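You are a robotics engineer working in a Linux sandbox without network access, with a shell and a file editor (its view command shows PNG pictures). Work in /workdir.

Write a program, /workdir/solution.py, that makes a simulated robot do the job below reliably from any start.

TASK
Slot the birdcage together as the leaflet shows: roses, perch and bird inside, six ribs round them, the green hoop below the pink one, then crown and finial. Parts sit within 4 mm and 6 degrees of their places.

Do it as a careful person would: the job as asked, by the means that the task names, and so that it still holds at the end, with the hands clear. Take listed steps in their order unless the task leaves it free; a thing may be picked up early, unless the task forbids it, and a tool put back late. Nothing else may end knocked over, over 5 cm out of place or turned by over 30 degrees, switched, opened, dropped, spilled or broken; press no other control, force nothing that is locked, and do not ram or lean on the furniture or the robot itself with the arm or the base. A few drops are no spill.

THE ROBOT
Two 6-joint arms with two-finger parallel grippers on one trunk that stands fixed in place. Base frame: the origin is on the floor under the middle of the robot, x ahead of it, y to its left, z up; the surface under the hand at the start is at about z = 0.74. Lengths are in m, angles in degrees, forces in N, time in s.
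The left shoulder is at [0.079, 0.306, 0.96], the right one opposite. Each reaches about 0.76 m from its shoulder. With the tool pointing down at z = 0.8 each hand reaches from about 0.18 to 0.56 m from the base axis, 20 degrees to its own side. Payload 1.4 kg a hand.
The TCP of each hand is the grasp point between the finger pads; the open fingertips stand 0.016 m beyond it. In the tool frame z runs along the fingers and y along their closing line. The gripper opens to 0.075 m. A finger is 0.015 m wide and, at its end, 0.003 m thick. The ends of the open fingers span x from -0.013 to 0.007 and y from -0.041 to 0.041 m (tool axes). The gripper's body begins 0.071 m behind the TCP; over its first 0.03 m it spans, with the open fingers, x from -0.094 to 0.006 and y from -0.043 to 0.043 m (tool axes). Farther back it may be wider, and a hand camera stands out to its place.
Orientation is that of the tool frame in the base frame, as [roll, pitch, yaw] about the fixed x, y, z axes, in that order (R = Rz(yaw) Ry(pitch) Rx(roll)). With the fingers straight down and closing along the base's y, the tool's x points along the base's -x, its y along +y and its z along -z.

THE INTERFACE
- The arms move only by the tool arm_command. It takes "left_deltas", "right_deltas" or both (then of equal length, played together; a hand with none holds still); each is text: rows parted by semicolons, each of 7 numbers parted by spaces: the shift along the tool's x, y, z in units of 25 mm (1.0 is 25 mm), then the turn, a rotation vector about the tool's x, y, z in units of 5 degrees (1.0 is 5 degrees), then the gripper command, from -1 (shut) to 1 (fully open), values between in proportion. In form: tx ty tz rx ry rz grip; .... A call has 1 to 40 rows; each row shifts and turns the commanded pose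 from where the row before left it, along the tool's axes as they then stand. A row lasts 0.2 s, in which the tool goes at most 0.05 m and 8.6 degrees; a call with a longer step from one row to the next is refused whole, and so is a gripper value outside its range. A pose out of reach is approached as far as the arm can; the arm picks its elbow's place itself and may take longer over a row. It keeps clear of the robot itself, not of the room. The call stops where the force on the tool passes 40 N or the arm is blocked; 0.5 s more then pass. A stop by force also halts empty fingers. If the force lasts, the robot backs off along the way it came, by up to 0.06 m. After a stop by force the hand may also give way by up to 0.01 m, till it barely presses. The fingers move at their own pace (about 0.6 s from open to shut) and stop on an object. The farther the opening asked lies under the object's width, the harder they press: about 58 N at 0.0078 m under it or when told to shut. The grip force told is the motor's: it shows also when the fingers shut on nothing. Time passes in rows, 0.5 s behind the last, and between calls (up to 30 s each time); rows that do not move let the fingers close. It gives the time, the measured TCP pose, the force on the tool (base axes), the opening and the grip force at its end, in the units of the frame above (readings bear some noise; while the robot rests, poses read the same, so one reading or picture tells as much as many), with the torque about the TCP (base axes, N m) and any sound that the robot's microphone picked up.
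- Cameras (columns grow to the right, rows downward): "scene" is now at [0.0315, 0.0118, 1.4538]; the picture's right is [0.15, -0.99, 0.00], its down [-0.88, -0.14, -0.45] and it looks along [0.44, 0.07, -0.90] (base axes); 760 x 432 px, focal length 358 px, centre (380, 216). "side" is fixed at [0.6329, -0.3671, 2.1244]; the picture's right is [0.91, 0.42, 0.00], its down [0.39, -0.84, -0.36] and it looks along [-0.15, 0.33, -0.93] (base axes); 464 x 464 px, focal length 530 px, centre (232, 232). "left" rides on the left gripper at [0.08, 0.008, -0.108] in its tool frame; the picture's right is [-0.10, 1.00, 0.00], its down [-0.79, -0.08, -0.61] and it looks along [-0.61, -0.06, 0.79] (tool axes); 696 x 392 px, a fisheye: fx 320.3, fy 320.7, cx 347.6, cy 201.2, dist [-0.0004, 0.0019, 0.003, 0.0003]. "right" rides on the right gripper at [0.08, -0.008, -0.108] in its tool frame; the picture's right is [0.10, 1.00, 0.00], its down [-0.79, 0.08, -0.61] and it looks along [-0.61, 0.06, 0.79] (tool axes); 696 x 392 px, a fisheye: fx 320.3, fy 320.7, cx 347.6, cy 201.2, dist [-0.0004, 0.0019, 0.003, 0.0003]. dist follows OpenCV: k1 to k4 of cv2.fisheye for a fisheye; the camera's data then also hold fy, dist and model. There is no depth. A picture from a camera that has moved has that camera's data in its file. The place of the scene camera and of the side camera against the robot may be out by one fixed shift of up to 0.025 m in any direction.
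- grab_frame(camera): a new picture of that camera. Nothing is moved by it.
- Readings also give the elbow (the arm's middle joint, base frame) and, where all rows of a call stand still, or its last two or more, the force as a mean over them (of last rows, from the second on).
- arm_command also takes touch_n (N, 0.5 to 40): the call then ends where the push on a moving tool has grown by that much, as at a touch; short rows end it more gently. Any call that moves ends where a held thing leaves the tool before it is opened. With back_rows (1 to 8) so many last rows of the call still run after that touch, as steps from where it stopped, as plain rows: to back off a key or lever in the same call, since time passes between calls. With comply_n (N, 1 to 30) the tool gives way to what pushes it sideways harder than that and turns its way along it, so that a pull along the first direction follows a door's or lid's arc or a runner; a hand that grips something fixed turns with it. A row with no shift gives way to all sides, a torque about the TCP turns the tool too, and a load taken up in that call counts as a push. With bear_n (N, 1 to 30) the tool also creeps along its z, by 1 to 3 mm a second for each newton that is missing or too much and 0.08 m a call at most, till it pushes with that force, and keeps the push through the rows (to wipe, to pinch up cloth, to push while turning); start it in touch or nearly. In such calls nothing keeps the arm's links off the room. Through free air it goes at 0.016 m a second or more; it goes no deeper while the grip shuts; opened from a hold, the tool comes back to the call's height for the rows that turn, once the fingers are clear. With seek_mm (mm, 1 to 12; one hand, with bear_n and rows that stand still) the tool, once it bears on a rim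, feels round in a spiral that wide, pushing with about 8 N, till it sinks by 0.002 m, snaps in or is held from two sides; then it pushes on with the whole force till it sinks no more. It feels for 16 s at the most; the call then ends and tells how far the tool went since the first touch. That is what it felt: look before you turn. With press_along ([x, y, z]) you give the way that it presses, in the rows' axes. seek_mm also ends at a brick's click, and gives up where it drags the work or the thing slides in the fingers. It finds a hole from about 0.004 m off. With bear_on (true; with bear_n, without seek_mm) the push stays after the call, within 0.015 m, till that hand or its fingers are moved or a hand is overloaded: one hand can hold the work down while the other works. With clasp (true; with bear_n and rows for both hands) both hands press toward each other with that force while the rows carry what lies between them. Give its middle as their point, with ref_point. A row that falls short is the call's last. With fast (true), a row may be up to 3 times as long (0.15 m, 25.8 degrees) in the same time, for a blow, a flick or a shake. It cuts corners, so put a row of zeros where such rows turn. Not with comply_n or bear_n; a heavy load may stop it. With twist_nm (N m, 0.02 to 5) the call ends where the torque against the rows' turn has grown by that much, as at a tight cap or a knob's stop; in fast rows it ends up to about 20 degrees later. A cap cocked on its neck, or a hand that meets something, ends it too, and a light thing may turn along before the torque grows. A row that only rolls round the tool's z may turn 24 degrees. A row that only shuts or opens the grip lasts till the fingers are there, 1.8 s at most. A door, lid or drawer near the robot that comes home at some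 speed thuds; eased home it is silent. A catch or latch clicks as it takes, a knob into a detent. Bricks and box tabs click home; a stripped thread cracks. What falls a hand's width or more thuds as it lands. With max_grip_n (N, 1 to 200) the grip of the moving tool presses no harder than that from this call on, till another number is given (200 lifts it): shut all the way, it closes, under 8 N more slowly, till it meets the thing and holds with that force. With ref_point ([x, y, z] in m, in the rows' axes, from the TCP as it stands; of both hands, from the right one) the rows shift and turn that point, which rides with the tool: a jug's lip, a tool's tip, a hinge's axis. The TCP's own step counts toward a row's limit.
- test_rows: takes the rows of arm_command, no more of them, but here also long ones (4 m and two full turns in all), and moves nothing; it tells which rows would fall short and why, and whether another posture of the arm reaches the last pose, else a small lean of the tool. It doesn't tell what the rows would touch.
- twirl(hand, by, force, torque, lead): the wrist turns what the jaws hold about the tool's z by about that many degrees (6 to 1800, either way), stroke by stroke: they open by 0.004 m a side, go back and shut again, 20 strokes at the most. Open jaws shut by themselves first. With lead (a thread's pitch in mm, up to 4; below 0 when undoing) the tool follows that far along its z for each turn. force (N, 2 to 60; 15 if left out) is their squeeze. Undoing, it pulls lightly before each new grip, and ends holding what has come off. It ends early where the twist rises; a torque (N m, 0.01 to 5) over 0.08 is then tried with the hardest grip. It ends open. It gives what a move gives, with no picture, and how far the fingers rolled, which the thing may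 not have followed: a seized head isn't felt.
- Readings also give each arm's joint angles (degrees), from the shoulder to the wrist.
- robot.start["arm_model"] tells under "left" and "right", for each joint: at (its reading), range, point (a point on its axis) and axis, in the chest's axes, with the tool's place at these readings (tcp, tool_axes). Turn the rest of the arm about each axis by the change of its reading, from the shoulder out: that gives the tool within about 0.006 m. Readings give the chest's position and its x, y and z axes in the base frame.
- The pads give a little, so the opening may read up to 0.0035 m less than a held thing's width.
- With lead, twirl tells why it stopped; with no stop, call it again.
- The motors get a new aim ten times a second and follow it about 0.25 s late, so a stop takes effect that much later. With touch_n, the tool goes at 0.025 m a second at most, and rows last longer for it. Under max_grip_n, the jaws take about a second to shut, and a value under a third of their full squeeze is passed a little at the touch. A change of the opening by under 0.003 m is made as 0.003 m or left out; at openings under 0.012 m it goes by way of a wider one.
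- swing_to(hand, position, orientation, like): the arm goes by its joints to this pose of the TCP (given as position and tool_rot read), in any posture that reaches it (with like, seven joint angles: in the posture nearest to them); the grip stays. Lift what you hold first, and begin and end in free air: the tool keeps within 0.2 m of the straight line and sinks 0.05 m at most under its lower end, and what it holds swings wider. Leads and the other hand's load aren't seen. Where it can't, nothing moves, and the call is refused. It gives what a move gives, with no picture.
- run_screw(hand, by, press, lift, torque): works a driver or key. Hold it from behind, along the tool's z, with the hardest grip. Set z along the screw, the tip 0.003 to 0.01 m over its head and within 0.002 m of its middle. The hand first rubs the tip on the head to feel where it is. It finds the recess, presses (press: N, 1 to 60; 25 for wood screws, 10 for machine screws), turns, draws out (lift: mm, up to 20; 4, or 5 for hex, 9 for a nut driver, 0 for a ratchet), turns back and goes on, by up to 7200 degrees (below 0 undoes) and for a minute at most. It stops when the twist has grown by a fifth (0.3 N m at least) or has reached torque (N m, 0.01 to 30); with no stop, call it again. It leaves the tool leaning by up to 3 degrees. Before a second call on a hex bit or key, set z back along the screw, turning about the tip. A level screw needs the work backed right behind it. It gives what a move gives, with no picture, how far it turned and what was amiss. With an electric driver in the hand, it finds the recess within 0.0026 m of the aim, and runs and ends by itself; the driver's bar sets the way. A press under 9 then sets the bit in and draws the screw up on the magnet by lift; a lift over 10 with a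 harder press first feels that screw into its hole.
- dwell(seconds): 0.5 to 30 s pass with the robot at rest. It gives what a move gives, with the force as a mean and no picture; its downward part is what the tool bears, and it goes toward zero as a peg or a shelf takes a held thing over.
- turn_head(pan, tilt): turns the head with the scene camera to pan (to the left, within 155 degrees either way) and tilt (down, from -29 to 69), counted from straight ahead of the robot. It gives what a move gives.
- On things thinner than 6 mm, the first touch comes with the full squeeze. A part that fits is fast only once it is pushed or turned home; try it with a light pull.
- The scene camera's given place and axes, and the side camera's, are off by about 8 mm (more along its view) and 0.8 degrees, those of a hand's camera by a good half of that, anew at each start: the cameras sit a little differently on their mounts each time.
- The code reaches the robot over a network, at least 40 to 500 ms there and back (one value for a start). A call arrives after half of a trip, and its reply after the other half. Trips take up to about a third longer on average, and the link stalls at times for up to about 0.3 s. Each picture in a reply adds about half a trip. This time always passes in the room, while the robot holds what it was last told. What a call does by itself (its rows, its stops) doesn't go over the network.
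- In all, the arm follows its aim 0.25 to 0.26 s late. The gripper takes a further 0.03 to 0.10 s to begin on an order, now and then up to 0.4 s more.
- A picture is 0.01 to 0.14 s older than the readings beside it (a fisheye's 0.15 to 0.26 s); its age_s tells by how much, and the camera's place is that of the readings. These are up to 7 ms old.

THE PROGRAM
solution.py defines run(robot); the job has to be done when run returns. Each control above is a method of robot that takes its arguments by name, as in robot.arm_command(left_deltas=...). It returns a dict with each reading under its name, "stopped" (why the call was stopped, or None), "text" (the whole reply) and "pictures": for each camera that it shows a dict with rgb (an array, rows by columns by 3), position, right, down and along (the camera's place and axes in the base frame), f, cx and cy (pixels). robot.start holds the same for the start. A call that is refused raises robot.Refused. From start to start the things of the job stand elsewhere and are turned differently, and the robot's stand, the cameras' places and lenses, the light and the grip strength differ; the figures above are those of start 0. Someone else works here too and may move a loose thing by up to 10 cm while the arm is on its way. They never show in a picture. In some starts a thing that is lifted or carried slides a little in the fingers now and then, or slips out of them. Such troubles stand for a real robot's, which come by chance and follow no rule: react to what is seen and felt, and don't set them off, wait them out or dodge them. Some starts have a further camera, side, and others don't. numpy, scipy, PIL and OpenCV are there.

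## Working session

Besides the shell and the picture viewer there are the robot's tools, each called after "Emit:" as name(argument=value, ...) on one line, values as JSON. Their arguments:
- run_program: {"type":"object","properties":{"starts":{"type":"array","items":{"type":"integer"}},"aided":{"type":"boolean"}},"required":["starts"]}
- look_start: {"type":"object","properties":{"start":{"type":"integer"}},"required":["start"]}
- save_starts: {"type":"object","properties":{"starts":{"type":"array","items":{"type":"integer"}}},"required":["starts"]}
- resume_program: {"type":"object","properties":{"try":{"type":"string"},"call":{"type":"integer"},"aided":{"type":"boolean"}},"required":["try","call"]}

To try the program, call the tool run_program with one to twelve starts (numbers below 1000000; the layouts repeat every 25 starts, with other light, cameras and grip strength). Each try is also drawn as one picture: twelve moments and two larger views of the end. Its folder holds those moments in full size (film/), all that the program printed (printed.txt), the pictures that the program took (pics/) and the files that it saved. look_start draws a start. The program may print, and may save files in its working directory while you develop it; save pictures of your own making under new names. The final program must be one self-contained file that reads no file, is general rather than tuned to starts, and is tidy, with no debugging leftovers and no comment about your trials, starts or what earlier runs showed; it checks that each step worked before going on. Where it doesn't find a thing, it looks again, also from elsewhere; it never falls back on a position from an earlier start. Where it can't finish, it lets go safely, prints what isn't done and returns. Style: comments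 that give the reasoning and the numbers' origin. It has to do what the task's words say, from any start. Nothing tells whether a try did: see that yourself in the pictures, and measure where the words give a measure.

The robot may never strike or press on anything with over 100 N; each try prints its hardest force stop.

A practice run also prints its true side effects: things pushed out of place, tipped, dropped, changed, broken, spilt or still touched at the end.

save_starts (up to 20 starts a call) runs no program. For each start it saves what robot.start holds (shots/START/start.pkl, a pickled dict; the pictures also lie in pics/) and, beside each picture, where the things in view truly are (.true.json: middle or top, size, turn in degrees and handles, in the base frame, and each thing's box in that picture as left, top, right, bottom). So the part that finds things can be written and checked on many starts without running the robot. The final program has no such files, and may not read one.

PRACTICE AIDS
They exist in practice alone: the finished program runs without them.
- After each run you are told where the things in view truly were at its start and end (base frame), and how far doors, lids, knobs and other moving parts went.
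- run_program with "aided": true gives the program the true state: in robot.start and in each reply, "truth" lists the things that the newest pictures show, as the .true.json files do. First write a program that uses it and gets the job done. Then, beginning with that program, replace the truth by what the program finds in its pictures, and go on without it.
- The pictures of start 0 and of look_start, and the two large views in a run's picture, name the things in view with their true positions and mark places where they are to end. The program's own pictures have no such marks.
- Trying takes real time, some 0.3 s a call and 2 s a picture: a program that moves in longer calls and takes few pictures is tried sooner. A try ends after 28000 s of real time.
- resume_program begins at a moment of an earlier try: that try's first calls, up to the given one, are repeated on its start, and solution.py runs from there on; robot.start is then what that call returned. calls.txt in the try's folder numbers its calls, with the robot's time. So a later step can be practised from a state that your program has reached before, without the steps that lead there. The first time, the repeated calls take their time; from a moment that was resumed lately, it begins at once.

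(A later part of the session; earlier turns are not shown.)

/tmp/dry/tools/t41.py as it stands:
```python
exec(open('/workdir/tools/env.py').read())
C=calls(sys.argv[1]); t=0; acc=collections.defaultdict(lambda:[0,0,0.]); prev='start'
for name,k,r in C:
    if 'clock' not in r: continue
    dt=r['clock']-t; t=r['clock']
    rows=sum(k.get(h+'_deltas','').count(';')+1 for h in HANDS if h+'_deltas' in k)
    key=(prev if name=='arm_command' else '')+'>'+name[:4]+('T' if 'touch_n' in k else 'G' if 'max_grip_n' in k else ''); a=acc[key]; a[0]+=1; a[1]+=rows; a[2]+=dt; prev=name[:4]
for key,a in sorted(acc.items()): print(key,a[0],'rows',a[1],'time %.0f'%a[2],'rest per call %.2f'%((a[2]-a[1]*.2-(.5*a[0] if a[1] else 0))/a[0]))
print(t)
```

```bash
cd /workdir && cat src/e_shapes.py src/f_fit.py
```

```text
# ----------------------------------------------------------------------------------------------
# Shapes. Everything is a union of convex pieces, which serves for outlines, for what hides what, and
# for clearance. Sizes come from close pictures taken against the mat's grid. A part's origin is the
# point where it sits when it is in its place, z up.
# ----------------------------------------------------------------------------------------------

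# Colours after white balance, as log(red/green), log(blue/green), their spreads, and a range of log brightness.
COLOURS = {
    "white": (0.00, 0.03, 0.10, 0.10, -1.2, 0.6),
    "dark": (0.00, 0.00, 0.15, 0.15, -3.0, -1.0),
    "hole": (0.00, 0.00, 0.15, 0.15, -3.0, -0.6),
    "mat": (-0.36, -0.11, 0.10, 0.08, -1.9, -0.3),
    "gold": (0.22, -0.70, 0.16, 0.25, -1.6, 0.4),
    "wood": (0.15, -0.22, 0.14, 0.16, -1.6, 0.4),
    "orange": (0.35, -0.60, 0.20, 0.30, -1.5, 0.3),
    "blue": (-0.45, 0.30, 0.22, 0.14, -1.6, 0.3),
    "rose": (0.48, 0.25, 0.22, 0.14, -2.2, 0.3),
    "stem": (-0.10, -0.35, 0.18, 0.20, -2.8, -0.9),
    "pink": (0.33, 0.08, 0.13, 0.07, -1.5, 0.4),
    "green": (-0.22, -0.26, 0.10, 0.09, -1.5, 0.4),
}
COLOUR_NAMES = list(COLOURS)
COLOUR_TABLE = np.array(list(COLOURS.values()), np.float32)


class Solid:
    """pieces: (corner points, colour). rough(points) tells by how many mm the real outline may stray."""

    def __init__(self, pieces, rough=None):
        hulls = [ConvexHull(corners) for corners, _ in pieces]
        self.corners = [h.points[h.vertices] for h in hulls]
        self.planes = [np.unique(h.equations.round(5), axis=0) for h in hulls]
        self.colours = np.array([COLOUR_NAMES.index(colour) for _, colour in pieces])
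        self.middles = np.array([(c.min(0) + c.max(0)) / 2 for c in self.corners])
        self.radii = np.array([np.linalg.norm(c - m, axis=1).max() for c, m in zip(self.corners, self.middles)])
        self.all_corners = np.vstack(self.corners)
        self.middle = (self.all_corners.min(0) + self.all_corners.max(0)) / 2
        self.radius = np.linalg.norm(self.all_corners - self.middle, axis=1).max()
        self.rough = rough or (lambda points: np.zeros(len(points)))
        self._triangles = np.vstack([h.points[h.simplices] for h in hulls])
        self._skins = {}

    def skin(self, spacing=2.5):
        """Points on the surface, about one to a cube of that size."""
        if spacing not in self._skins:
            sides = self._triangles[:, 1:] - self._triangles[:, :1]
            area = np.linalg.norm(np.cross(sides[:, 0], sides[:, 1]), axis=1) / 2
            dice = np.random.default_rng(0)
            which = dice.choice(len(area), int(6 * area.sum() / spacing ** 2), p=area / area.sum())
            points = np.einsum("nk,nkj->nj", dice.dirichlet((1, 1, 1), len(which)), self._triangles[which])
            self._skins[spacing] = points[np.unique(np.round(points / spacing), axis=0, return_index=True)[1]]
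        return self._skins[spacing]

    def cast(self, T, eye, rays):
        """How far each ray goes till it meets the solid at pose T, and the colour that it meets (-1: none)."""
        eye, rays = (eye - T[:3, 3]) @ T[:3, :3], rays @ T[:3, :3]
        distance, colour = np.full(len(rays), np.inf), np.full(len(rays), -1)
        if not np.any(np.sum((self.middle - eye) ** 2) - (rays @ (self.middle - eye)) ** 2 < self.radius ** 2):
            return distance, colour
        offsets = self.middles - eye
        along = rays @ offsets.T
        near = (np.sum(offsets ** 2, 1) - along ** 2 < self.radii ** 2) & (along > -self.radii)
        for k in np.nonzero(near.any(0))[0]:
            those, planes = np.nonzero(near[:, k])[0], self.planes[k]
            slope = rays[those] @ planes[:, :3].T
            at = -(planes[:, :3] @ eye + planes[:, 3]) / np.where(slope == 0, 1e-12, slope)
            enters, leaves = np.where(slope < 0, at, 0).max(1), np.where(slope >= 0, at, np.inf).min(1)
            hit = (enters < leaves) & (enters < distance[those])
            distance[those[hit]], colour[those[hit]] = enters[hit], self.colours[k]
        return distance, colour


def lathe(profile, sides=20):
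    """Corners of a body of revolution; profile is (z, radius) pairs. The polygon has the circle's mean radius."""
    ring = heading(np.arange(sides) * 360 / sides) * (1 + (np.pi / sides) ** 2 / 3)
    return np.vstack([ring * r + Z * z for z, r in profile])


def block(x, y, z):
    return np.array(list(itertools.product(x, y, z)), float)


def egg(centre, radii, pitch=0.0):
    ball = lathe([(np.sin(a), np.cos(a)) for a in np.radians(np.arange(-80, 81, 20))], 16) * 1.01
    return ball * radii @ turn(-Y * pitch).T + centre


def peg(radius, length, colour="wood"):
    return lathe([(-length, 0.5 * radius), (0.25 * radius - length, 0.85 * radius),
                  (0.6 * radius - length, radius), (0.5, radius)], 12), colour


def make_rose():
    return Solid([peg(2.25, 8, "stem"), (lathe([(0, 6.1), (2, 6.1), (5, 4.8), (7, 4.8)]), "stem"),
                  (lathe([(7, 5.5), (9.5, 8.8), (13, 11.6), (16.5, 13.2), (20, 10.5), (24, 5.5)]), "rose")],
                 rough=lambda p: np.interp(p[:, 2], [6, 13], [0, 1.5]))


def make_perch():
    return Solid([peg(3.5, 10), (lathe([(0, 9), (3.5, 9), (6.5, 6)]), "gold"),
                  (lathe([(6, 6), (18, 6.8), (37, 5.8)]), "gold"), (lathe([(37, 5.8), (42, 8), (51, 8)]), "gold")])


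def make_bird():
    tail = np.vstack([block([-13], [-4.5, 4.5], [11, 13.5]), block([-26], [-6, 6], [17, 19.5])])
    beak = lathe([(0, 2.2), (6.5, 0.3)], 8) @ turn(Y * 90).T + [19.5, 0, 26]
    return Solid([peg(2.5, 8), (lathe([(0, 6), (5, 5)]), "gold"), (egg([1, 0, 14], [17, 10, 11], 20), "blue"),
                  (egg([13.5, 0, 26.7], [7.2, 7.2, 7.2]), "blue"), (beak, "orange"), (tail, "blue"),
                  (egg([-2, 8.8, 15], [13, 2.2, 6], 10), "blue"), (egg([-2, -8.8, 15], [13, 2.2, 6], 10), "blue")])


def make_finial():
    return Solid([peg(2.5, 8), (lathe([(0, 6.5), (2, 6.5), (5, 3.5)]), "white"),
                  (lathe([(5, 3.5), (8, 6), (12, 7.7), (15, 8), (19, 7.4), (24, 5.2), (28, 2.5)]), "white"),
                  (lathe([(28, 2.5), (29.5, 3.6), (32, 0.6)], 12), "white")])


def make_crown():
    return Solid([(lathe([(0, 27.5), (11, 27.5), (15, 25), (18.5, 18), (20.5, 9), (21, 3)], 36), "gold")])


# A rib, as rungs from its outer to its inner edge: (distance from the cage's axis, height over the floor).
RIB_RUNGS = np.array([
    [66, -18, 50, -18], [66, 0, 50, 0], [72, 0, 44.2, 0], [72, 2.5, 44.2, 2.5], [72, 7, 52.7, 7], [72, 25, 54.7, 25],
    [72, 35, 55, 35], [66, 35, 55, 35], [66, 42, 55.2, 42], [66, 70, 52.7, 70], [66, 87, 51.3, 87],
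    [60, 87, 51.3, 87], [60, 105, 50.7, 105], [57.7, 119, 48.7, 117], [51.5, 131, 43.7, 127],
    [42, 142, 33.7, 137], [30.7, 149.5, 21.7, 143], [30.7, 155, 11, 144.5], [20.2, 155, 11, 155],
    [20.2, 161, 11, 161], [17.7, 164.7, 11, 165]])
RIB_THICKNESS = 4


def make_rib():
    """The origin is the middle of the tab at the shoulder; x points out of the cage."""
    pieces = []
    for low, high in zip(RIB_RUNGS, RIB_RUNGS[1:]):
        if (low[1::2] != high[1::2]).any():
            quad = np.r_[low, high].reshape(4, 2)
            pieces.append(([(r - SLOT_RADIUS, side * RIB_THICKNESS / 2, z) for r, z in quad for side in (-1, 1)], "white"))
    return Solid(pieces)


def make_hoop(inner, colour):
    """A flat ring 6 mm thick with a scalloped rim and two tabs along x."""
    pieces = [([heading(a + b) * r + Z * z for b in (-5, 5) for r in (inner + 0.15, inner + 10.5) for z in (0, 6)], colour)
              for a in range(0, 360, 10)]
    pieces += [(block([side * (inner + 8), side * (inner + 35)], [-7, 7], [0, 6]), colour) for side in (-1, 1)]
    return Solid(pieces, rough=lambda p: 1.0 * (np.abs(np.hypot(p[:, 0], p[:, 1]) - inner - 10.5) < 2))


GREEN_INNER, PINK_INNER = 66.5, 60.5
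SOLIDS = {"rose": make_rose(), "perch": make_perch(), "bird": make_bird(), "rib": make_rib(),
          "green hoop": make_hoop(GREEN_INNER, "green"), "pink hoop": make_hoop(PINK_INNER, "pink"),
          "crown": make_crown(), "finial": make_finial()}

FIXTURES = Solid([(lathe([(0, FLOOR_RADIUS), (FLOOR_TOP, FLOOR_RADIUS)], 48), "white"),
                  (lathe([(0, FLOOR_RADIUS + 4), (5, FLOOR_RADIUS + 4)], 48), "white")]
                 + [(block(box[:2], box[2:], [0, top]), "wood") for box, top in BATTENS])

# A finger in the tool's frame, from its tip back: z, x of its back edge, thickness. Its front edge is at x = 6.
FINGER = np.array([[16, -5.4, 2.4], [8, -12.6, 3.85], [0, -19.2, 5.3], [-10, -26, 7], [-20, -37, 10.9],
                   [-33, -54, 16.3], [-48, -95, 22.6], [-66, -95, 28]])
FINGER_FRONT, WIDEST = 6, 75


@functools.lru_cache(64)
def gripper_solid(opening):
    pieces = [(block([-90, 5], [-48, 48], [-88, -62]), "dark"),
              (lathe([(-200, 29), (-88, 29)], 10) - X * 44, "dark")]
    for side in (-1, 1):
        for rows in (FINGER[:4], FINGER[3:6], FINGER[5:]):
            pieces.append(([(x, side * (opening / 2 + y), z) for z, back, thick in rows
                            for x in (FINGER_FRONT, back) for y in (0, thick)], "dark"))
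    return Solid(pieces)
# ----------------------------------------------------------------------------------------------
# Fitting a shape's outline to the edges in one or more pictures
# ----------------------------------------------------------------------------------------------

def likeness(rgb, colour):
    """From 0 to 1: how well white-balanced colours go with an entry (or array of entries) of COLOURS."""
    log, entry = np.log(np.maximum(rgb, 0) + 0.04), COLOUR_TABLE[colour]
    light = np.log(np.maximum(rgb.mean(-1), 0) + 0.04)
    off = (((log[..., 0] - log[..., 1] - entry[..., 0]) / entry[..., 2]) ** 2
           + ((log[..., 2] - log[..., 1] - entry[..., 1]) / entry[..., 3]) ** 2
           + ((light - np.clip(light, entry[..., 4], entry[..., 5])) / 0.2) ** 2)
    return np.exp(-0.5 * np.maximum(off - 1, 0))


def behind_balls(eye, rays, distance, balls):
    offsets = np.reshape(balls[0], (-1, 3)) - eye
    along = rays @ offsets.T
    return ((np.sum(offsets ** 2, 1) - along ** 2 < np.square(balls[1])) & (along > balls[1])
            & (along < np.reshape(distance, (-1, 1)))).any(1)


def in_sight(eye, points, screens, balls, slack=1.0):
    rays, distance = unit(points - eye), np.linalg.norm(points - eye, axis=1)
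    free = ~behind_balls(eye, rays, distance, balls)
    for solid, T in screens:
        free[free] = solid.cast(T, eye, rays[free])[0] > distance[free] - slack
    return free


def unhidden(view, points, screens, slack=1.0):
    """Which points the camera sees past the arms and the given (solid, pose) pairs."""
    free = view.shows(view.pixels(points))
    free[free] = in_sight(view.T[:3, 3], points[free], screens, view.arms, slack)
    return free


def outline(solid, T, view, screens=(), pitch=2.0):
    """Visible outline points about pitch pixels apart: place, outward direction, colour inside, roughness."""
    eye = view.T[:3, 3]
    local_eye = (eye - T[:3, 3]) @ T[:3, :3]
    points, outward, colours = [], [], []
    for corners, middle, colour in zip(solid.corners, solid.middles, solid.colours):
        sight, offsets = unit(middle - local_eye), corners - local_eye
        right = unit(np.array([sight[1] - 0.3 * sight[2], 0.5 * sight[2] - sight[0], 0.3 * sight[0] - 0.5 * sight[1]]))
        flat = offsets @ np.array([right, np.cross(sight, right)]).T / np.maximum(offsets @ sight, 1)[:, None] * view.f[0]
        loop = cv2.convexHull(flat.astype(np.float32), returnPoints=False)[:, 0]
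        loop = np.r_[loop, loop[0]]
        way = np.r_[0, np.cumsum(np.linalg.norm(np.diff(flat[loop], axis=0), axis=1) + 1e-9)]
        stops = np.arange(min(pitch, way[-1]) / 2, way[-1], pitch)
        k = np.searchsorted(way, stops) - 1
        edges = corners[loop[k + 1]] - corners[loop[k]]
        found = corners[loop[k]] + edges * ((stops - way[k]) / (way[k + 1] - way[k]))[:, None]
        points.append(found)
        outward.append(np.cross(edges, found - local_eye))
        colours.append(np.full(len(found), colour))
    local, colours = np.vstack(points), np.concatenate(colours)
    points, outward = carry(T, local), unit(np.vstack(outward)) @ T[:3, :3].T
    distance = np.linalg.norm(points - eye, axis=1)
    pixel = (distance / view.f[0])[:, None] * outward
    keep = solid.cast(T, eye, unit(points + 1.0 * pixel - eye))[1] != colours
    reach, inside = solid.cast(T, eye, unit(points[keep] - 1.0 * pixel[keep] - eye))
    keep[keep] = (inside == colours[keep]) & (reach > distance[keep] - 0.6 * solid.radius - 3)
    for side in (-2, 2):
        keep[keep] = unhidden(view, points[keep] + side * pixel[keep], screens)
    return points[keep], outward[keep], colours[keep], solid.rough(local[keep])


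GRID_LINE = -1      # in place of a colour: a thin light line on the mat rather than an edge


def edge_strength(line, colours):
    """Along rows of colours half a pixel apart: a signal that peaks at edges, and each place's worth as one."""
    inside, outside = (line[:, :-8] + line[:, 1:-7]) / 2, (line[:, 8:] + line[:, 7:-1]) / 2
    change, tint = line[:, 6:-2] + line[:, 5:-3] - line[:, 3:-5] - line[:, 2:-6], unit(inside + outside + 0.05)
    size = np.sqrt(np.sum(change ** 2, -1) + 3 * np.sum(np.cross(change, tint) ** 2, -1))
    # Thin lines and shadows leave the tint alike on both sides, so tint counts more than brightness.
    jump = outside - inside
    contrast = np.sqrt(np.sum(jump ** 2, -1) + 12 * np.sum(np.cross(jump, tint) ** 2, -1))
    contrast /= np.linalg.norm(inside + outside, axis=-1) / 2 + 0.15
    weight = (contrast ** 2 / (contrast ** 2 + 0.2 ** 2) * (0.15 + 0.85 * likeness(inside, colours[:, None]))
              * (1 - 0.5 * likeness(outside, colours[:, None])))
    return size, weight


def line_strength(line):
    light = np.log(line.sum(-1) + 0.1)
    ridge = (light[:, 3:-5] + light[:, 4:-4] + light[:, 5:-3]) / 3 - (light[:, :-8] + light[:, 8:]) / 2
    sides = np.minimum(*(likeness(side, COLOUR_NAMES.index("mat")) for side in (line[:, :-8], line[:, 8:])))
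    return ridge, sides * np.maximum(ridge, 0) ** 2 / (ridge ** 2 + 0.035 ** 2)


def edge_candidates(view, pixels, normals, colours, reach):
    """The four likeliest edges on each search line: offsets (px) and weights from 0 to 1."""
    step = 0.5
    offsets = np.arange(-reach - 3, reach + 3.01, step)
    spots, along = pixels[:, None] + offsets[:, None] * normals[:, None], normals[:, None, ::-1] * [1, -1]
    if colours[0] == GRID_LINE:
        size, weight = line_strength(sum(sample(view.balanced, spots + k * along) for k in (-2.4, -0.8, 0.8, 2.4)) / 4)
    else:
        size, weight = edge_strength(sum(sample(view.balanced, spots + k * along) for k in (-0.5, 0.5)) / 2, colours)
    before, here, after = size[:, :-2], size[:, 1:-1], size[:, 2:]
    weight = weight[:, 1:-1] * ((here > before) & (here >= after))
    places = offsets[5:-5] + step * np.clip((before - after) / np.minimum(2 * (before + after - 2 * here), -1e-9), -1, 1)
    best = np.argsort(-weight, 1)[:, :4]
    return np.take_along_axis(places, best, 1), np.take_along_axis(weight, best, 1)


Fit = collections.namedtuple("Fit", "T covariance support count")


def fit_edges(outlines, guess, covariance, rounds=4, tries=1500):
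    """The pose near guess whose outlines lie best on edges. outlines(T) gives (view, outline) pairs.

    covariance is the guess's, for a step about its origin. support is the share of the outline that found its edge."""
    dice, prior = np.random.default_rng(1), np.linalg.inv(covariance)
    T, spread = guess, covariance
    for round_ in range(rounds):
        J, places, weights, blur = [], [], [], []
        for view, (points, outward, colours, rough) in outlines(T):
            if len(points):
                pixels = view.pixels(points)
                normals = view.pixels(points + 0.1 * outward) - pixels
                scale = np.linalg.norm(normals, axis=1) * 10
                J.append(np.c_[outward, np.radians(np.cross(points - T[:3, 3], outward))] * scale[:, None])
                reach = int(np.clip(2.5 * np.sqrt(np.sum(J[-1] @ spread * J[-1], 1).max()) + 3, 4, 40))
                found = edge_candidates(view, pixels, unit(normals), colours, reach)
                places.append(found[0]), weights.append(found[1]), blur.append(rough * scale)
        if sum(map(len, J)) < 12:
            return Fit(guess, covariance, 0.0, 0)
        J, places, weights, blur = np.vstack(J), np.vstack(places), np.vstack(weights), np.concatenate(blur)
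        home, x = step_between(T, guess), np.zeros(6)
        # Neighbouring points err together: about ten of them count as one measurement.
        worth = 0.1
        if round_ < rounds - 2:
            some = slice(None, None, len(J) // 150 + 1)
            cloud = spread
            for width in (2.5, 1.8, 1.3):
                steps = np.vstack([x, x + dice.standard_normal((tries, 6)) @ np.linalg.cholesky(cloud).T])
                miss = ((steps @ J[some].T)[..., None] - places[some]).astype(np.float32)
                score = (weights[some] * np.exp(-0.5 * miss ** 2 / (width ** 2 + blur[some, None] ** 2))).max(2).mean(1)
                score = 3 * worth * len(J) * score - 0.5 * np.sum((steps - home) @ prior * (steps - home), 1)
                top = steps[np.argsort(-score)[:25]]
                x, cloud = top[0], (top - top[0]).T @ (top - top[0]) / len(top) + 0.003 * spread
        for width in (1.5, 1.5, 1.0, 1.0, 0.8, 0.8):
            variance = (width ** 2 + blur ** 2)[:, None]
            miss = places - (J @ x)[:, None]
            match = weights * np.exp(-0.5 * miss ** 2 / variance)
            share = worth * match / (match.sum(1, keepdims=True) + 0.12) / (0.4 ** 2 + blur[:, None] ** 2)
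            H = (J.T * share.sum(1)) @ J + prior
            x = x + np.linalg.solve(H, J.T @ (share * miss).sum(1) + prior @ (home - x))
        T, spread = nudged(T, x), 0.12 * spread + 4 * np.linalg.inv(H)
    support = np.minimum(1.6 * (weights * np.exp(-0.5 * miss ** 2 / (1.2 ** 2 + blur[:, None] ** 2))).max(1), 1)
    return Fit(T, np.linalg.inv(H), support.mean(), len(J))


def fit_solid(solid, guess, covariance, views, screens=(), **options):
    """Each view brings its own fingers as screens; further screens are whatever else may stand in the way."""
    pitch = 2.0 if solid.radius < 50 else 3.5
    return fit_edges(lambda T: [(v, outline(solid, T, v, [*v.screens, *screens], pitch)) for v in views],
                     guess, covariance, **options)


def board_marks():
    """Points 1 mm apart on the board's sharp edges and grid lines: place, tangent, outward direction, colour."""
    marks = []

    def line(a, b, colour):
        a, b = np.array(a, float), np.array(b, float)
        count = int(np.linalg.norm(b - a))
        marks.append(np.c_[a + (np.arange(count)[:, None] + 0.5) / count * (b - a),
                           np.tile(np.r_[unit(b - a), np.cross(unit(b - a), Z), colour], (count, 1))])

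    def box(sides, z, colour, T=np.eye(4)):
        corners = carry(T, [(sides[i], sides[j], z) for i, j in ((0, 2), (1, 2), (1, 3), (0, 3), (0, 2))])
        for a, b in zip(corners, corners[1:]):
            line(a, b, COLOUR_NAMES.index(colour))

    def circle(centre, radius, colour):
        out = heading(np.arange(0, 360, 57.3 / radius))
        marks.append(np.c_[centre + radius * out, np.cross(Z, out), out, np.full(len(out), COLOUR_NAMES.index(colour))])

    box(MAT, 0, "mat"), box(RACK, RACK_TOP, "wood"), box(STRIP, STRIP_TOP, "wood")
    circle(Z * FLOOR_TOP, FLOOR_RADIUS, "white"), circle(Z * FLOOR_TOP, 3.55, "hole")
    for angle in (60, -60, 180):
        circle(heading(angle) * ROSE_RADIUS + Z * FLOOR_TOP, 2.6, "hole")
    for angle in range(30, 360, 60):
        box((SLOT_RADIUS - 8.1, SLOT_RADIUS + 8.1, -2, 2), FLOOR_TOP, "hole", pose(turn(Z * angle)))
    for x in np.arange(GRID[0], GRID[1] + 1, CELL):
        line((x, GRID[2], 0), (x, GRID[3], 0), GRID_LINE)
    for y in np.arange(GRID[2], GRID[3] + 1, CELL):
        line((GRID[0], y, 0), (GRID[1], y, 0), GRID_LINE)
    marks = np.vstack(marks)
    return marks[:, :3], marks[:, 3:6], marks[:, 6:9], marks[:, 9].astype(int)


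MARKS = board_marks()
LOCATED = 0.58          # a true fit of the board has a support of 0.65 to 0.95, one that is a cell off about 0.5


def locate_camera(view, covariance, screens=()):
    """Fits the board into a picture taken from about view.T. Returns a Fit of the camera's pose."""
    points, tangents, outward, colours = MARKS
    eye, pixels = view.T[:3, 3], view.pixels(points)
    across = unit(np.cross(tangents, points - eye))
    squeeze = np.sum(across * outward, 1)
    across *= np.sign(squeeze)[:, None]
    scale = view.f[0] / np.linalg.norm(points - eye, axis=1)
    # Thinned out evenly in the picture; the floor's holes count most, as they are what the parts go into.
    pitch = np.select([colours == GRID_LINE, colours == COLOUR_NAMES.index("hole")], [9.0, 1.5], 5.0)
    way = np.cumsum(np.minimum(np.linalg.norm(view.pixels(points + tangents) - pixels, axis=1) / pitch, 1))
    keep = (np.diff(np.floor(way), prepend=0) > 0) & view.shows(pixels, 6)
    keep &= np.abs(squeeze) * scale * np.select([colours == GRID_LINE, pitch < 2], [CELL / 7, 4.6 / 2.5], 10) > 1
    keep[keep] = unhidden(view, points[keep] + 0.3 * Z, [(FIXTURES, np.eye(4)), *view.screens, *screens], 3)

    def outlines(*groups):
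        return lambda T: [(view, (carry(T, points[g]), across[g] @ T[:3, :3].T, colours[g], rough + np.zeros(g.sum())))
                          for g, rough in groups]

    holes = pitch < 2
    edges, lines = [(keep & ~holes & (colours != GRID_LINE), 0.6), (keep & holes, 0.1)], [(keep & (colours == GRID_LINE), 0)]
    # The edges say which cell of the grid it is; the grid then gives the fine fit.
    covariance, T = spread_at(covariance, -eye), np.eye(4)
    if np.trace(covariance[:3, :3]) > 3 * 3.0 ** 2:
        coarse = fit_edges(outlines(*edges), T, covariance, 4)
        T, covariance = coarse.T, np.linalg.inv(np.linalg.inv(12 * coarse.covariance) + np.linalg.inv(covariance))
    fit = fit_edges(outlines(*edges, *lines), T, covariance, 3, 600)
    return Fit(inverse(fit.T) @ view.T, spread_at(fit.covariance, eye), fit.support, fit.count)


# Where the hand cameras are meant to sit, as the start's data give it. Each is really some mm off.
MOUNT = {"left": pose(turn([-28.47, -31.37, 91.74]), [79.9, 7.7, -107.6]),
         "right": pose(turn([-30.55, -27.71, 81.08]), [79.9, -7.7, -107.6])}


def find_mount(hand, views):
    """The camera's true place on the gripper, from the outline of the open fingers in its own pictures."""
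    def finger_edges(view, T):
        z, low = np.arange(15, -48, -1.0), np.arange(15, -20, -0.7)
        thick, back = np.interp(-z, -FINGER[:, 0], FINGER[:, 2]), np.interp(low, [-20, -10, 0, 8, 16],
                                                                            [-31.8, -25.6, -19.2, -12.6, -5.4])
        points, outward = [], []
        for side in (-1, 1):
            for curve, out in ((np.c_[0 * z + FINGER_FRONT, side * (view.opening / 2 + thick), z], side * Y),
                               (np.c_[back, 0 * low + side * view.opening / 2, low], -side * Y)):
                curve = carry(T, curve)
                across = unit(np.cross(np.gradient(curve, axis=0), curve - view.T[:3, 3]))
                points.append(curve), outward.append(across * np.sign(across @ out)[:, None])
        points = np.vstack(points)
        return points, np.vstack(outward), np.full(len(points), COLOUR_NAMES.index("dark")), np.zeros(len(points))

    views = [copy.copy(view) for view in views]
    for view in views:
        view.T = MOUNT[hand]
    fit = fit_edges(lambda T: [(v, finger_edges(v, T)) for v in views], np.eye(4),
                    spread_at(spread_of(4.5, 0.3), -MOUNT[hand][:3, 3]), 5)
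    return inverse(fit.T) @ MOUNT[hand], fit.support
```

```bash
cd /workdir && cat src/j_find.py; sed -n 248,256p src/l_job.py; cat dev.py exp.py build.py
```

```text
# ----------------------------------------------------------------------------------------------
# Finding loose parts: patches of a part's colour, then every way that it can lie, then its outline
# ----------------------------------------------------------------------------------------------

MAIN_COLOUR = {"rose": "rose", "perch": "gold", "bird": "blue", "rib": "white", "green hoop": "green",
               "pink hoop": "pink", "crown": "gold", "finial": "white"}

# The turns in which each shape comes to rest on a level top. The bird's round body lets it roll a long way over.
RESTS = {"rose": [Y * 0, Y * 61, Y * 145], "perch": [Y * 91, Y * 180], "finial": [Y * 0, Y * 90], "crown": [Y * 0, Y * 180],
         "bird": [X * side * roll for side in (-1, 1) for roll in (76, 90, 105, 120, 135)] + [Y * -46, Y * -160],
         "rib": [X * -90, X * 90], "green hoop": [Y * 0], "pink hoop": [Y * 0]}
PEG_DEPTH = {"rose": 8, "perch": 10, "bird": 8, "finial": 8}

Sighting = collections.namedtuple("Sighting", "score T covariance")
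CONVINCING = 0.62       # a part in plain view scores 0.7 to 0.9, a patch that only has its colour under 0.6


def evidence(view, pixels, colours, known, depth=0.0):
    """For each colour, from 0 to 1: how far these pixels show it rather than what is known to be there.

    Where something known stands nearer than depth, or an arm is in the way, nothing can be told: 0.4."""
    eye, rays, rgb = view.T[:3, 3], view.rays(pixels), sample(view.balanced, pixels)
    ground = view.on_level(pixels, 0)
    expected = np.where(in_box(ground, MAT), COLOUR_NAMES.index("mat"), COLOUR_NAMES.index("wood"))
    nearest = np.full(len(rays), np.inf)
    for solid, T in [*known, *view.screens]:
        distance, colour = solid.cast(T, eye, rays)
        expected, nearest = np.where(distance < nearest, colour, expected), np.minimum(distance, nearest)
    blind = (nearest < depth) | ~view.shows(pixels) | behind_balls(eye, rays, np.inf, view.arms)
    usual = likeness(rgb, expected)
    return [np.where(blind, 0.4, (likeness(rgb, c) + 0.04) / (likeness(rgb, c) + usual + 0.16)) for c in colours]


def patches(view, kind, known):
    """The middles of the patches on the table that have a part's colour and about its size, largest first."""
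    solid, colour = SOLIDS[kind], COLOUR_NAMES.index(MAIN_COLOUR[kind])
    v, u = np.nonzero(likeness(cv2.GaussianBlur(view.balanced, (0, 0), 0.8), colour) > 0.4)
    ground = view.on_level(np.c_[u, v], 10)
    keep = in_box(ground, (TABLE_FRONT - 30, LEAFLET_FRONT, -650, 650))
    keep[keep] = evidence(view, np.c_[u, v][keep], [colour], known)[0] > 0.6
    mask = np.zeros((view.height, view.width), np.uint8)
    mask[v[keep], u[keep]] = 1
    mask = cv2.morphologyEx(cv2.morphologyEx(mask, cv2.MORPH_OPEN, np.ones((2, 2))), cv2.MORPH_CLOSE, np.ones((5, 5)))
    _, _, stats, middles = cv2.connectedComponentsWithStats(mask)
    mm = np.linalg.norm(view.on_level(middles[1:], 10) - view.T[:3, 3], axis=1) / view.f[0]
    share = stats[1:, 4] * mm ** 2 / (len(solid.skin()) * 2.5 ** 2 / 5)       # a shape shows about a fifth of its skin
    fits = (share > 0.15) & (share < 6) & (mm < 2.6) & (stats[1:, 4] > 12)
    return middles[1:][fits][np.argsort(-share[fits])]


def rest_poses(kind, view, pixel):
    """Every way in which a part can lie with its middle seen at this pixel, and whether the ground there is level."""
    solid, eye, ray = SOLIDS[kind], view.T[:3, 3], view.rays(pixel)
    large, level = solid.radius > 50, 0.0
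    for _ in range(2):
        spot = view.on_level(pixel, level + (3 if large else 12))
        around = support_under(spot + solid.radius * np.outer([0.3, 0.6, 0.9], heading(np.arange(0, 360, 10))).reshape(-1, 3))
        level = np.percentile(around, 96 if large else 50)
    poses = []
    for rest in RESTS[kind]:
        standing = kind in ROUND and rest[1] % 180 == 0
        height = -((solid.all_corners - solid.middle) @ turn(rest)[2]).min()
        middle = eye + ray * (level + height - eye[2]) / ray[2]
        for yaw in range(0, 1 if standing else 180 if "hoop" in kind else 360, 6 if large else 15):
            R = turn(Z * yaw) @ turn(rest)
            poses.append(pose(R, middle - R @ solid.middle))
    return np.array(poses), np.ptp(around) == 0


def in_holes(kind, view, pixel):
    """The poses of a part that stands with its peg in one of the strip's holes and is seen at this pixel."""
    holes = [hole for hole in STRIP_HOLES if kind in PEG_DEPTH
             and np.linalg.norm(view.on_level(pixel, STRIP_TOP + SOLIDS[kind].middle[2]) - hole - SOLIDS[kind].middle) < 14]
    return [pose(turn(Z * yaw), hole) for hole in holes for yaw in range(0, 1 if kind in ROUND else 360, 15)]


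class Cutout:
    """The evidence round one pixel on a coarse raster, against which a part's filled outline is scored."""

    def __init__(self, view, kind, pixel, known):
        self.view, self.solid, self.pixel = view, SOLIDS[kind], pixel
        distance = np.linalg.norm(view.on_level(pixel, 10) - view.T[:3, 3])
        cell = 2.0 if self.solid.radius > 50 else 1.2                          # mm
        self.step, self.half = cell * view.f[0] / distance, int(1.3 * self.solid.radius / cell) + 5
        self.slack, self.weight = int(0.6 * self.solid.radius / cell), 1 / distance
        grid = np.mgrid[-self.half - self.slack:self.half + self.slack + 1, -self.half - self.slack:self.half + self.slack + 1]
        self.main = COLOUR_NAMES.index(MAIN_COLOUR[kind])
        self.colours = sorted(set(self.solid.colours))
        maps = evidence(view, pixel + self.step * grid[::-1].reshape(2, -1).T, self.colours, known, distance - 25)
        self.maps = {c: m.reshape(grid[0].shape).astype(np.float32) for c, m in zip(self.colours, maps)}

    def score(self, T, slide=True):
        """How well the part at T covers the evidence, 0 to 1, and T slid along the ground to where it does so best."""
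        solid, size = self.solid, 2 * self.half + 1
        spots = (self.view.pixels(carry(T, solid.all_corners)) - self.pixel) / self.step + self.half
        pieces = np.split(np.int32(spots * 8), np.cumsum([len(c) for c in solid.corners])[:-1])
        label = np.zeros((size, size), np.uint8)
        for k in np.argsort(-np.linalg.norm(carry(T, solid.middles) - self.view.T[:3, 3], axis=1)):
            cv2.fillConvexPoly(label, cv2.convexHull(pieces[k]), int(solid.colours[k]) + 1, shift=3)
        rim = (cv2.dilate(label, np.ones((7, 7), np.uint8)) > 0) & (label == 0)
        i = j = self.slack
        if slide:
            stencil = np.float32(label == self.main + 1) - 0.5 * np.float32(rim)
            j, i = cv2.minMaxLoc(cv2.matchTemplate(self.maps[self.main], stencil, cv2.TM_CCORR))[3]
        maps = {c: m[i:i + size, j:j + size] for c, m in self.maps.items()}
        # The small pieces of another colour tell which way a part points, so they count double.
        weights = {c: (label == c + 1) * (1 if c == self.main else 2) for c in self.colours}
        score = (sum(np.sum(weights[c] * maps[c]) for c in self.colours)
                 / (sum(map(np.sum, weights.values())) + np.sum(np.maximum(maps[self.main][rim] - 0.3, 0)) + 1))
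        height = carry(T, solid.middle)[2]
        there = self.view.on_level(self.pixel + self.step * np.array([[j - self.slack, i - self.slack], [0, 0]]), height)
        return score, shifted(T, there[0] - there[1])


def about_middle(solid, T, mm, degrees):
    """A covariance given about a part's middle, told about its origin."""
    return spread_at(spread_of(mm, degrees), -T[:3, :3] @ solid.middle)


def seen_by(views, point):
    return [view for view in views if unhidden(view, point[None], view.screens, 25)[0]]


def sight_at(views, kind, pixel, known, hunches=()):
    """The likeliest pose of a part at a pixel of the first view, judged in all. hunches: poses it is thought to have."""
    solid, view = SOLIDS[kind], views[0]
    cutout, (poses, level) = Cutout(view, kind, pixel, known), rest_poses(kind, view, pixel)
    trials = [(*cutout.score(T), 0.5 if level else 3.0) for T in poses]
    trials += [(*cutout.score(T, False), 0.3) for T in in_holes(kind, view, pixel)]
    trials = [t for t in sorted(trials, key=lambda t: -t[0])[:24] if t[0] > 0.3]
    if not trials and not hunches:
        return Sighting(0.0, None, None)
    middle = carry(hunches[0] if hunches else trials[0][1], solid.middle)
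    others = [Cutout(v, kind, v.pixels(middle), known) for v in seen_by(views[1:], middle)[:2]]

    def joint(score, T):
        return np.average([score] + [c.score(T, False)[0] for c in others], weights=[c.weight for c in (cutout, *others)])

    chosen = []
    for _, T, give in sorted(trials, key=lambda t: -joint(*t[:2])):
        if len(chosen) < 4 and all(difference(kind, T, U)[1] > 25 or g != give for U, g in chosen):
            chosen.append((T, give))
    found = []
    for T, give in [*chosen, *((T, 1.0) for T in hunches)]:
        tip = 8 if kind == "bird" or give > 1 else 2.5
        fit = fit_solid(solid, T, about_middle(solid, T, [3, 3, give], [tip, tip, 8]),
                        [c.view for c in (cutout, *others)], known, tries=500)
        found.append(Sighting((fit.support + joint(cutout.score(fit.T, False)[0], fit.T)) / 2, fit.T, fit.covariance))
    return max(found, key=lambda s: s.score)


def sightings(views, kind, known, wanted):
    """Up to so many parts of a kind that the views show and that aren't among the known things."""
    spots = [(np.linalg.norm(view.on_level(pixel, 10) - view.T[:3, 3]), k, pixel)
             for k, view in enumerate(views) for pixel in patches(view, kind, known)[:6]]
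    found = []
    for _, k, pixel in sorted(spots, key=lambda s: s[0]):
        middles = [carry(s.T, SOLIDS[kind].middle) for s in found]
        if any(np.linalg.norm(views[k].on_level(pixel, m[2]) - m) < SOLIDS[kind].radius for m in middles):
            continue
        sighting = sight_at([views[k], *views[:k], *views[k + 1:]], kind, pixel, known)
        if sighting.score > CONVINCING and all(difference(kind, sighting.T, s.T)[0] > 15 for s in found):
            found.append(sighting)
        if sum(s.score > CONVINCING + 0.15 for s in found) >= wanted:
            break
    return sorted(found, key=lambda s: -s.score)[:wanted]


def difference(kind, A, B):
    """How many mm and degrees lie between two poses of a part, not counting turns that leave it the same."""
    middle = SOLIDS[kind].middle
    apart = np.linalg.norm(carry(A, middle) - carry(B, middle))
    if kind in ROUND:
        return apart, angle_between(A[:3, 2], B[:3, 2])
    return apart, min(np.linalg.norm(step_between(A, B @ twin)[3:]) for twin in twins(kind))
            views[:0] = [self.look(OTHER[hand])] if self.watch(OTHER[hand], skin, [part], [rig.tool(hand), stance.tool]) else []
        if not self.sight(part, views):
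            raise Trouble("the %s is no longer where it was" % part.kind)
        apart, turned = difference(part.kind, planned, part.T)
        if apart > 7 or turned > 12:
            return
        # The hand follows the part's shift and its turn about the vertical; a fitted lean is too unsure to follow.
        twin = min(twins(part.kind), key=lambda t: np.linalg.norm(step_between(planned, part.T @ t)[3:]))
        part.T, pads = part.T @ twin, carry(stance.tool, Z * 7)
"""Development harness: loads src, records every call."""
import glob,pickle,time,sys,os,traceback
os.environ['OMP_NUM_THREADS']='1'; os.environ['OPENBLAS_NUM_THREADS']='1'
for _f in sorted(glob.glob('/workdir/src/*.py')): exec(compile(open(_f).read(),_f,'exec'))
cv2.setNumThreads(1)
np.set_printoptions(precision=1,suppress=True,linewidth=200)
_log=open('log.txt','a'); _t0=time.time()
def log(*a):
    print('%5.0f'%(time.time()-_t0),*[('%.2f'%x if isinstance(x,(float,np.floating)) else x) for x in a],file=_log,flush=True)
_print=print
def print(*a,**k):
    _print(*a,**k)
    if 'file' not in k: log('PRINT',*a)
class Recorder:
    def __init__(s,robot): s._r=robot; s.start=robot.start; s.Refused=robot.Refused; s.calls=0; s.shots=0; s.last=robot.start; s.truth=robot.start.get('truth'); s.f=open('calls.pkl','ab')
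    def __getattr__(s,name):
        def call(**k):
            r=getattr(s._r,name)(**k); s.calls+=1
            if r.get('truth'): s.truth=r['truth']
            pickle.dump((name,k,{a:b for a,b in r.items() if a not in('pictures','text')}),s.f); s.f.flush()
            if name=='grab_frame':
                s.shots+=1; s.pic=r['pictures'][k['camera']]
            elif name!='test_rows':
                s.last=r; h='left' if 'left_deltas' in k else 'right'
                o={a:b for a,b in k.items() if not a.endswith('deltas')}
                snd=[l for l in r['text'].split('\n') if 'sound' in l.lower() or 'heard' in l.lower()]
                log('     #%d'%s.calls,name[:3],h[0],k.get(h+'_deltas','').count(';')+1,o or '','F',np.array(r[h+'_wrist_force']).round(0),'w %.1f/%.0fN'%(r[h+'_grip_width']*1000,r[h+'_grip_force']),r['stopped'] or '',*snd)
            return r
        return call
JOB=None
def th(T): z=T[:3,2]; return '%d/%d/r%d'%(round(angle_between(z,-Z)),round(np.degrees(np.arctan2(z[1],z[0]))),round(T[2,0]*10))
def gs(s): return '%s w%s @%s %s open %s c%.1f'%(s.hand[0],s.grasp and s.grasp.width,s.grasp and carry(s.grasp.G,Z*7).round().astype(int).tolist(),th(s.tool) if s.tool is not None else '',s.opening,s.cost)
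def ps(T): return 'None' if T is None else '%s tilt %.1f yaw %.1f'%(T[:3,3],angle_between(T[:3,2],Z),np.degrees(np.arctan2(T[1,0],T[0,0]))) + (' axis %.0f'%np.degrees(np.arctan2(T[1,2],T[0,2])) if T[2,2]<.95 else '')
_look=Rig.look
def look(self,cam,things=()):
    before=self.tool(cam) if cam in HANDS else None; b0=self.board; v=_look(self,cam,things); r=self.robot; v.n=r.shots
    pic=dict(r.pic); pic['rgb']=np.asarray(pic['rgb'],np.uint8)
    pickle.dump(dict(pic=pic,cam=cam,read={k:x for k,x in r.last.items() if k not in('pictures','text')},T=v.T,tool=getattr(v,'tool',None),located=v.located,white=self.white[cam],opening=getattr(v,'opening',0),board=self.board,truth=r.truth,call=r.calls,
        screens=[(round(self.opening(h)),self.tool(h)) for h in HANDS],arms=v.arms,parts=[(p.kind,p.T,p.place) for p in JOB.parts],hold=JOB.hold and (JOB.hold.hand,JOB.parts.index(JOB.hold.part),JOB.hold.P)),open('shot%03d.pkl'%r.shots,'wb'))
    log('     #%d'%r.calls,'shot',r.shots,cam[0],'NOT LOCATED' if not v.located else '' if before is None else step_between(before,v.tool),'' if b0 is self.board else 'BOARD MOVED %s'%step_between(b0,self.board)); return v
Rig.look=look
def wrap(name,before=None,after=None):
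    f=getattr(Job,name)
    def g(self,*a,**k):
        if before: log(name.upper() if name in('fill',) else '  '+name,before(self,*a,**k))
        r=f(self,*a,**k)
        if after: log('   ='+name,after(self,r,*a,**k))
        return r
    setattr(Job,name,g)
def save(J,tag):
    g=J.rig; h=J.hold
    d=dict(calls=g.robot.calls,shots=g.robot.shots,rig={k:v for k,v in vars(g).items() if k not in('robot','first_views','finger_views','error','reply')},reply={k:v for k,v in g.reply.items() if k!='pictures'},
      error={k:vars(e) for k,e in g.error.items()},parts=[{k:v for k,v in vars(p).items() if k not in('solid','views')} for p in J.parts],hold=h and dict(vars(h),part=J.parts.index(h.part)),
      job={k:v for k,v in vars(J).items() if k not in('rig','hold','parts')})
    pickle.dump(d,open('state%04d.pkl'%g.robot.calls,'wb')); return '%s [state %d] t=%.0f'%(tag,g.robot.calls,g.reply['clock'])
def restore(path,robot):
    global JOB
    d=pickle.load(open(path,'rb')); J=JOB=Job.__new__(Job); g=J.rig=Rig.__new__(Rig); vars(g).update(d['rig']); g.robot=robot; g.reply=robot.last=d['reply']; g.first_views=[]; g.finger_views={h:[None]*4 for h in HANDS}
    robot.calls,robot.shots=d['calls'],d['shots']; g.error={}; vars(J).update(d['job'])
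    for k,e in d['error'].items(): g.error[k]=ArmError.__new__(ArmError); vars(g.error[k]).update(e)
    J.parts=[Part(p['kind']) for p in d['parts']]
    for p,q in zip(J.parts,d['parts']): vars(p).update(q)
    J.hold=None
    if d['hold']: J.hold=Hold.__new__(Hold); vars(J.hold).update(d['hold']); J.hold.part=J.parts[d['hold']['part']]
    return J
_init=Job.__init__
def init(self,robot):
    global JOB
    JOB=self; _init(self,robot); log('board',ps(self.rig.board))
Job.__init__=init
wrap('fill',lambda J,n:save(J,'%d %s'%(n,PLACES[n][0])))
wrap('pass_on',lambda J,n:save(J,''))
wrap('pick',lambda J,p,s:'%s at %s: %s'%(p.kind,ps(p.T),gs(s)))
wrap('sight',None,lambda J,r,p,v:'%s %s'%(r,ps(p.T)))
wrap('hand_over',lambda J,m:'giver %s %s taker %s c%.1f'%(th(m.giver_tool),m.giver_tool[:3,3].round(),gs(m.taker),m.cost))
wrap('set_down',lambda J,s:gs(s)); wrap('put_down',lambda J:'')
wrap('insert',lambda J,n,s:gs(s))
wrap('search',lambda J,kind=None,earlier=():kind,lambda J,r,*a,**k:'lost %s'%[p.kind for p in J.lost()])
wrap('watch',None,lambda J,r,h,*a:'%s %s %s'%(r,th(J.rig.tool(h)),J.rig.tool(h)[:3,3].round()))
_measure=Job.measure
def measure(J,*w):
    P=J.hold.P; r=_measure(J,*w); h=J.hold; kind=h.part.kind; T=h.part.T
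    n=next((k for k in range(len(PLACES)) if not J.filled(k)),0); tip=carry(T,-Z*ENTRY[kind]*(kind in PEG_DEPTH or kind=='rib'))-J.target(n)[:3,3]
    log('   =measure sup %.2f dP %s'%(h.support,step_between(P,h.P)),'tip %s h %.1f lean %s'%(tip[:2],T[2,3]-J.target(n)[2,3],(turn_of(swing(Z,T[:3,2]))[:2] if kind in ROUND else min((step_between(J.target(n)@t,T)[3:] for t in twins(kind)),key=np.linalg.norm))) if np.hypot(*tip[:2])<25 else ps(T))
    return r
Job.measure=measure
wrap('verify',None,lambda J,r,p,n,v:'%s off %s'%(p.kind,np.round(difference(p.kind,J.target(n),p.T),1)))
_run=run
def run(robot):
    if robot.start['clock']>0:
        J=restore(open('/workdir/resume.txt').read().strip(),robot)
        for n in range(len(PLACES)):
            if not J.filled(n) and (n>STOP or not J.fill(n)): break
        J.finish()
    else: _run(robot)
STOP=99
"""build.py [dev]: solution.py = the src files in order; with dev, the recorder is appended."""
import glob,sys
text=''.join(open(f).read().rstrip('\n')+'\n\n\n' for f in sorted(glob.glob('/workdir/src/*.py'))).rstrip('\n')+'\n'
if 'dev' in sys.argv:
    dev=open('/workdir/dev.py').read(); dev=dev[dev.index('cv2.setNumThreads'):]
    text='import os\nos.environ["OMP_NUM_THREADS"]="1"; os.environ["OPENBLAS_NUM_THREADS"]="1"\n'+text+'\n\nimport pickle,time,sys,traceback\n'+dev+'\n'+open('/workdir/exp.py').read()+'''
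_inner=run
def run(robot):
    try: _inner(Recorder(robot))
    except Exception:
        log(traceback.format_exc()); raise
'''
open('/workdir/solution.py','w').write(text); compile(text,'solution.py','exec'); print(text.count('\n'),'lines')
```

```bash
cd /workdir && export OMP_NUM_THREADS=1 OPENBLAS_NUM_THREADS=1 && cat tools/t43.py tools/t41.py tools/lg.sh tools/t27.py && python tools/t43.py 15s42:58 15s42:7 15s36:246 15s36:109 15s39:183 15s39:57
```

```text
exec(open('/workdir/tools/env.py').read())
ims=[]
def draw(v,hands,board,tools,ops):
    im=np.uint8(255*(v.rgb[:,:,::-1]/255.)**.55).copy(); im=cv2.resize(im,None,fx=2,fy=2,interpolation=cv2.INTER_CUBIC)
    for h,T,o in zip(hands,tools,ops):
        c,r=arm_balls(h,board,T[None],o); c=c[0]; m=np.zeros(im.shape[:2],np.uint8)
        for p,q in zip(c,r):
            d=p-v.T[:3,3]; L=np.linalg.norm(d)
            if L<q+5 or d@v.T[:3,2]<0: continue
            a=unit(np.cross(d,[.3,.5,.8])); b=unit(np.cross(d,a)); k=q/np.sqrt(1-(q/L)**2)
            ring=p+k*(np.outer(np.cos(np.arange(24)*np.pi/12),a)+np.outer(np.sin(np.arange(24)*np.pi/12),b))
            cv2.fillPoly(m,[np.int32(np.clip(v.pixels(ring)*2+.5,-3000,3000))],255)
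        cv2.drawContours(im,cv2.findContours(m,cv2.RETR_LIST,cv2.CHAIN_APPROX_NONE)[0],-1,(0,255,255),1)
    return im
for a in sys.argv[1:]:
    run,n=a.split(':'); v=shot(run,int(n)); d=v.d
    hs=[h for h in HANDS if h!=v.hand]; S=[d['screens'][HANDS.index(h)] for h in hs]
    im=draw(v,hs,d['board'],[s[1] for s in S],[s[0] for s in S])
    if v.hand in HANDS: im=im[::-1,::-1]
    im=cv2.resize(np.ascontiguousarray(im),(870,490),interpolation=cv2.INTER_AREA); ims.append(im)
montage(ims,2)
exec(open('/workdir/tools/env.py').read())
import io,contextlib
os.chdir('/tmp')
_d=open('/workdir/dev.py').read(); exec(_d[_d.index('def restore'):_d.index('_init=Job')])
class R: Refused=KeyError
def state(run,n): return restore('%s/state%04d.pkl'%(rundir(run),n),R())
#!/bin/bash
# lg.sh RUN START from_call to_call : log between two call numbers
awk -v a=$3 -v b=$4 '{ if (match($0,/#[0-9]+ /)) n=substr($0,RSTART+1,RLENGTH-2)+0; if (n>=a && n<=b) print substr($0,7,'${5:-150}') }' /workdir/runs/$(printf %03d $1)_start$2/log.txt | sed 's/  */ /g'
# dry run of the planner on layouts/S.pkl.  usage: t27.py [kinds=bird,perch] starts...
t0=__import__('time').time()
exec(open('/workdir/tools/env.py').read())
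class FakeRig:
    class robot: Refused=KeyError
def levelled(k,T): return at_rest(k,T,T[:3,3]+Z*100)
class Dry(Job):
    def __init__(s,n):
        d=pickle.load(open('layouts/%d.pkl'%n,'rb')); s.rig=FakeRig(); s.rig.board=d['board']; s.hold=None; s.failed=[]; s.parts=[Part(k) for k,_ in PLACES]
        for k,T in d['parts']+[('rib',T) for T in IN_RACK]+list(ON_RAILS.items()): s.lost(k)[0].T=levelled(k,T)
    def things(s,*but): return [(FIXTURES,np.eye(4))]+[(p.solid,p.T) for p in s.parts if p.T is not None and p not in but]
    def pick(s,part,st): print(' PICK',part.kind[0],gs(st),end=' '); s.hold=Hold(st.hand,part,inverse(st.grasp.G),st.grasp,st.grasp.width)
    def hand_over(s,m): print('-> meet %.1f'%m.cost,th(m.giver_tool),gs(m.taker),end=' '); r=s.hold.rest; s.hold=Hold(m.taker.hand,s.hold.part,inverse(m.taker.grasp.G),m.taker.grasp,m.taker.grasp.width); s.hold.rest=r
    def set_down(s,st): s.hold.part.T=levelled(s.hold.part.kind,st.tool@s.hold.P); print('-> down',s.hold.part.T[:3,3].round(),th(st.tool),end=' '); s.hold=None
    def insert(s,n,st):
        p=s.hold.part; p.T=st.tool@s.hold.P; t=difference(p.kind,s.target(n),p.T)[1]; print('-> in',th(st.tool),'o%d c%.1f'%(st.opening,st.cost),'(%.0f off)'%t if t>5 else '',end=''); p.place=n if t<5 else None; s.hold=None
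    def search(s,kind=None,earlier=()): raise Trouble('search')
    def regain(s): raise SystemExit
def gs(s): return '%s w%d @%s %s o%d c%.1f'%(s.hand[0],s.grasp.width,str(carry(s.grasp.G,Z*7).round().astype(int).tolist()).replace(' ',''),th(s.tool),s.opening,s.cost)
if __name__=='__main__':
  kinds=[a[6:].split(',') for a in sys.argv[1:] if a.startswith('kinds=')]
  for s in [int(a) for a in sys.argv[1:] if a.isdigit()]:
    J=Dry(s)
    for n,(kind,_) in enumerate(PLACES):
        t0=time.time(); ok=False
        if not kinds or kind.split()[0] in kinds[0]:
            print(s,kind[:6],end=':')
            try: ok=J.fill(n)
            except SystemExit: pass
            print(' %.0fs'%(time.time()-t0),'' if ok else 'FAILED',flush=True)
        if not ok:
            p=J.hold.part if J.hold else sorted(J.loose(kind),key=lambda p:-p.T[1,3])[0]; J.hold=None; p.T=PLACES[n][1]; p.place=n
```

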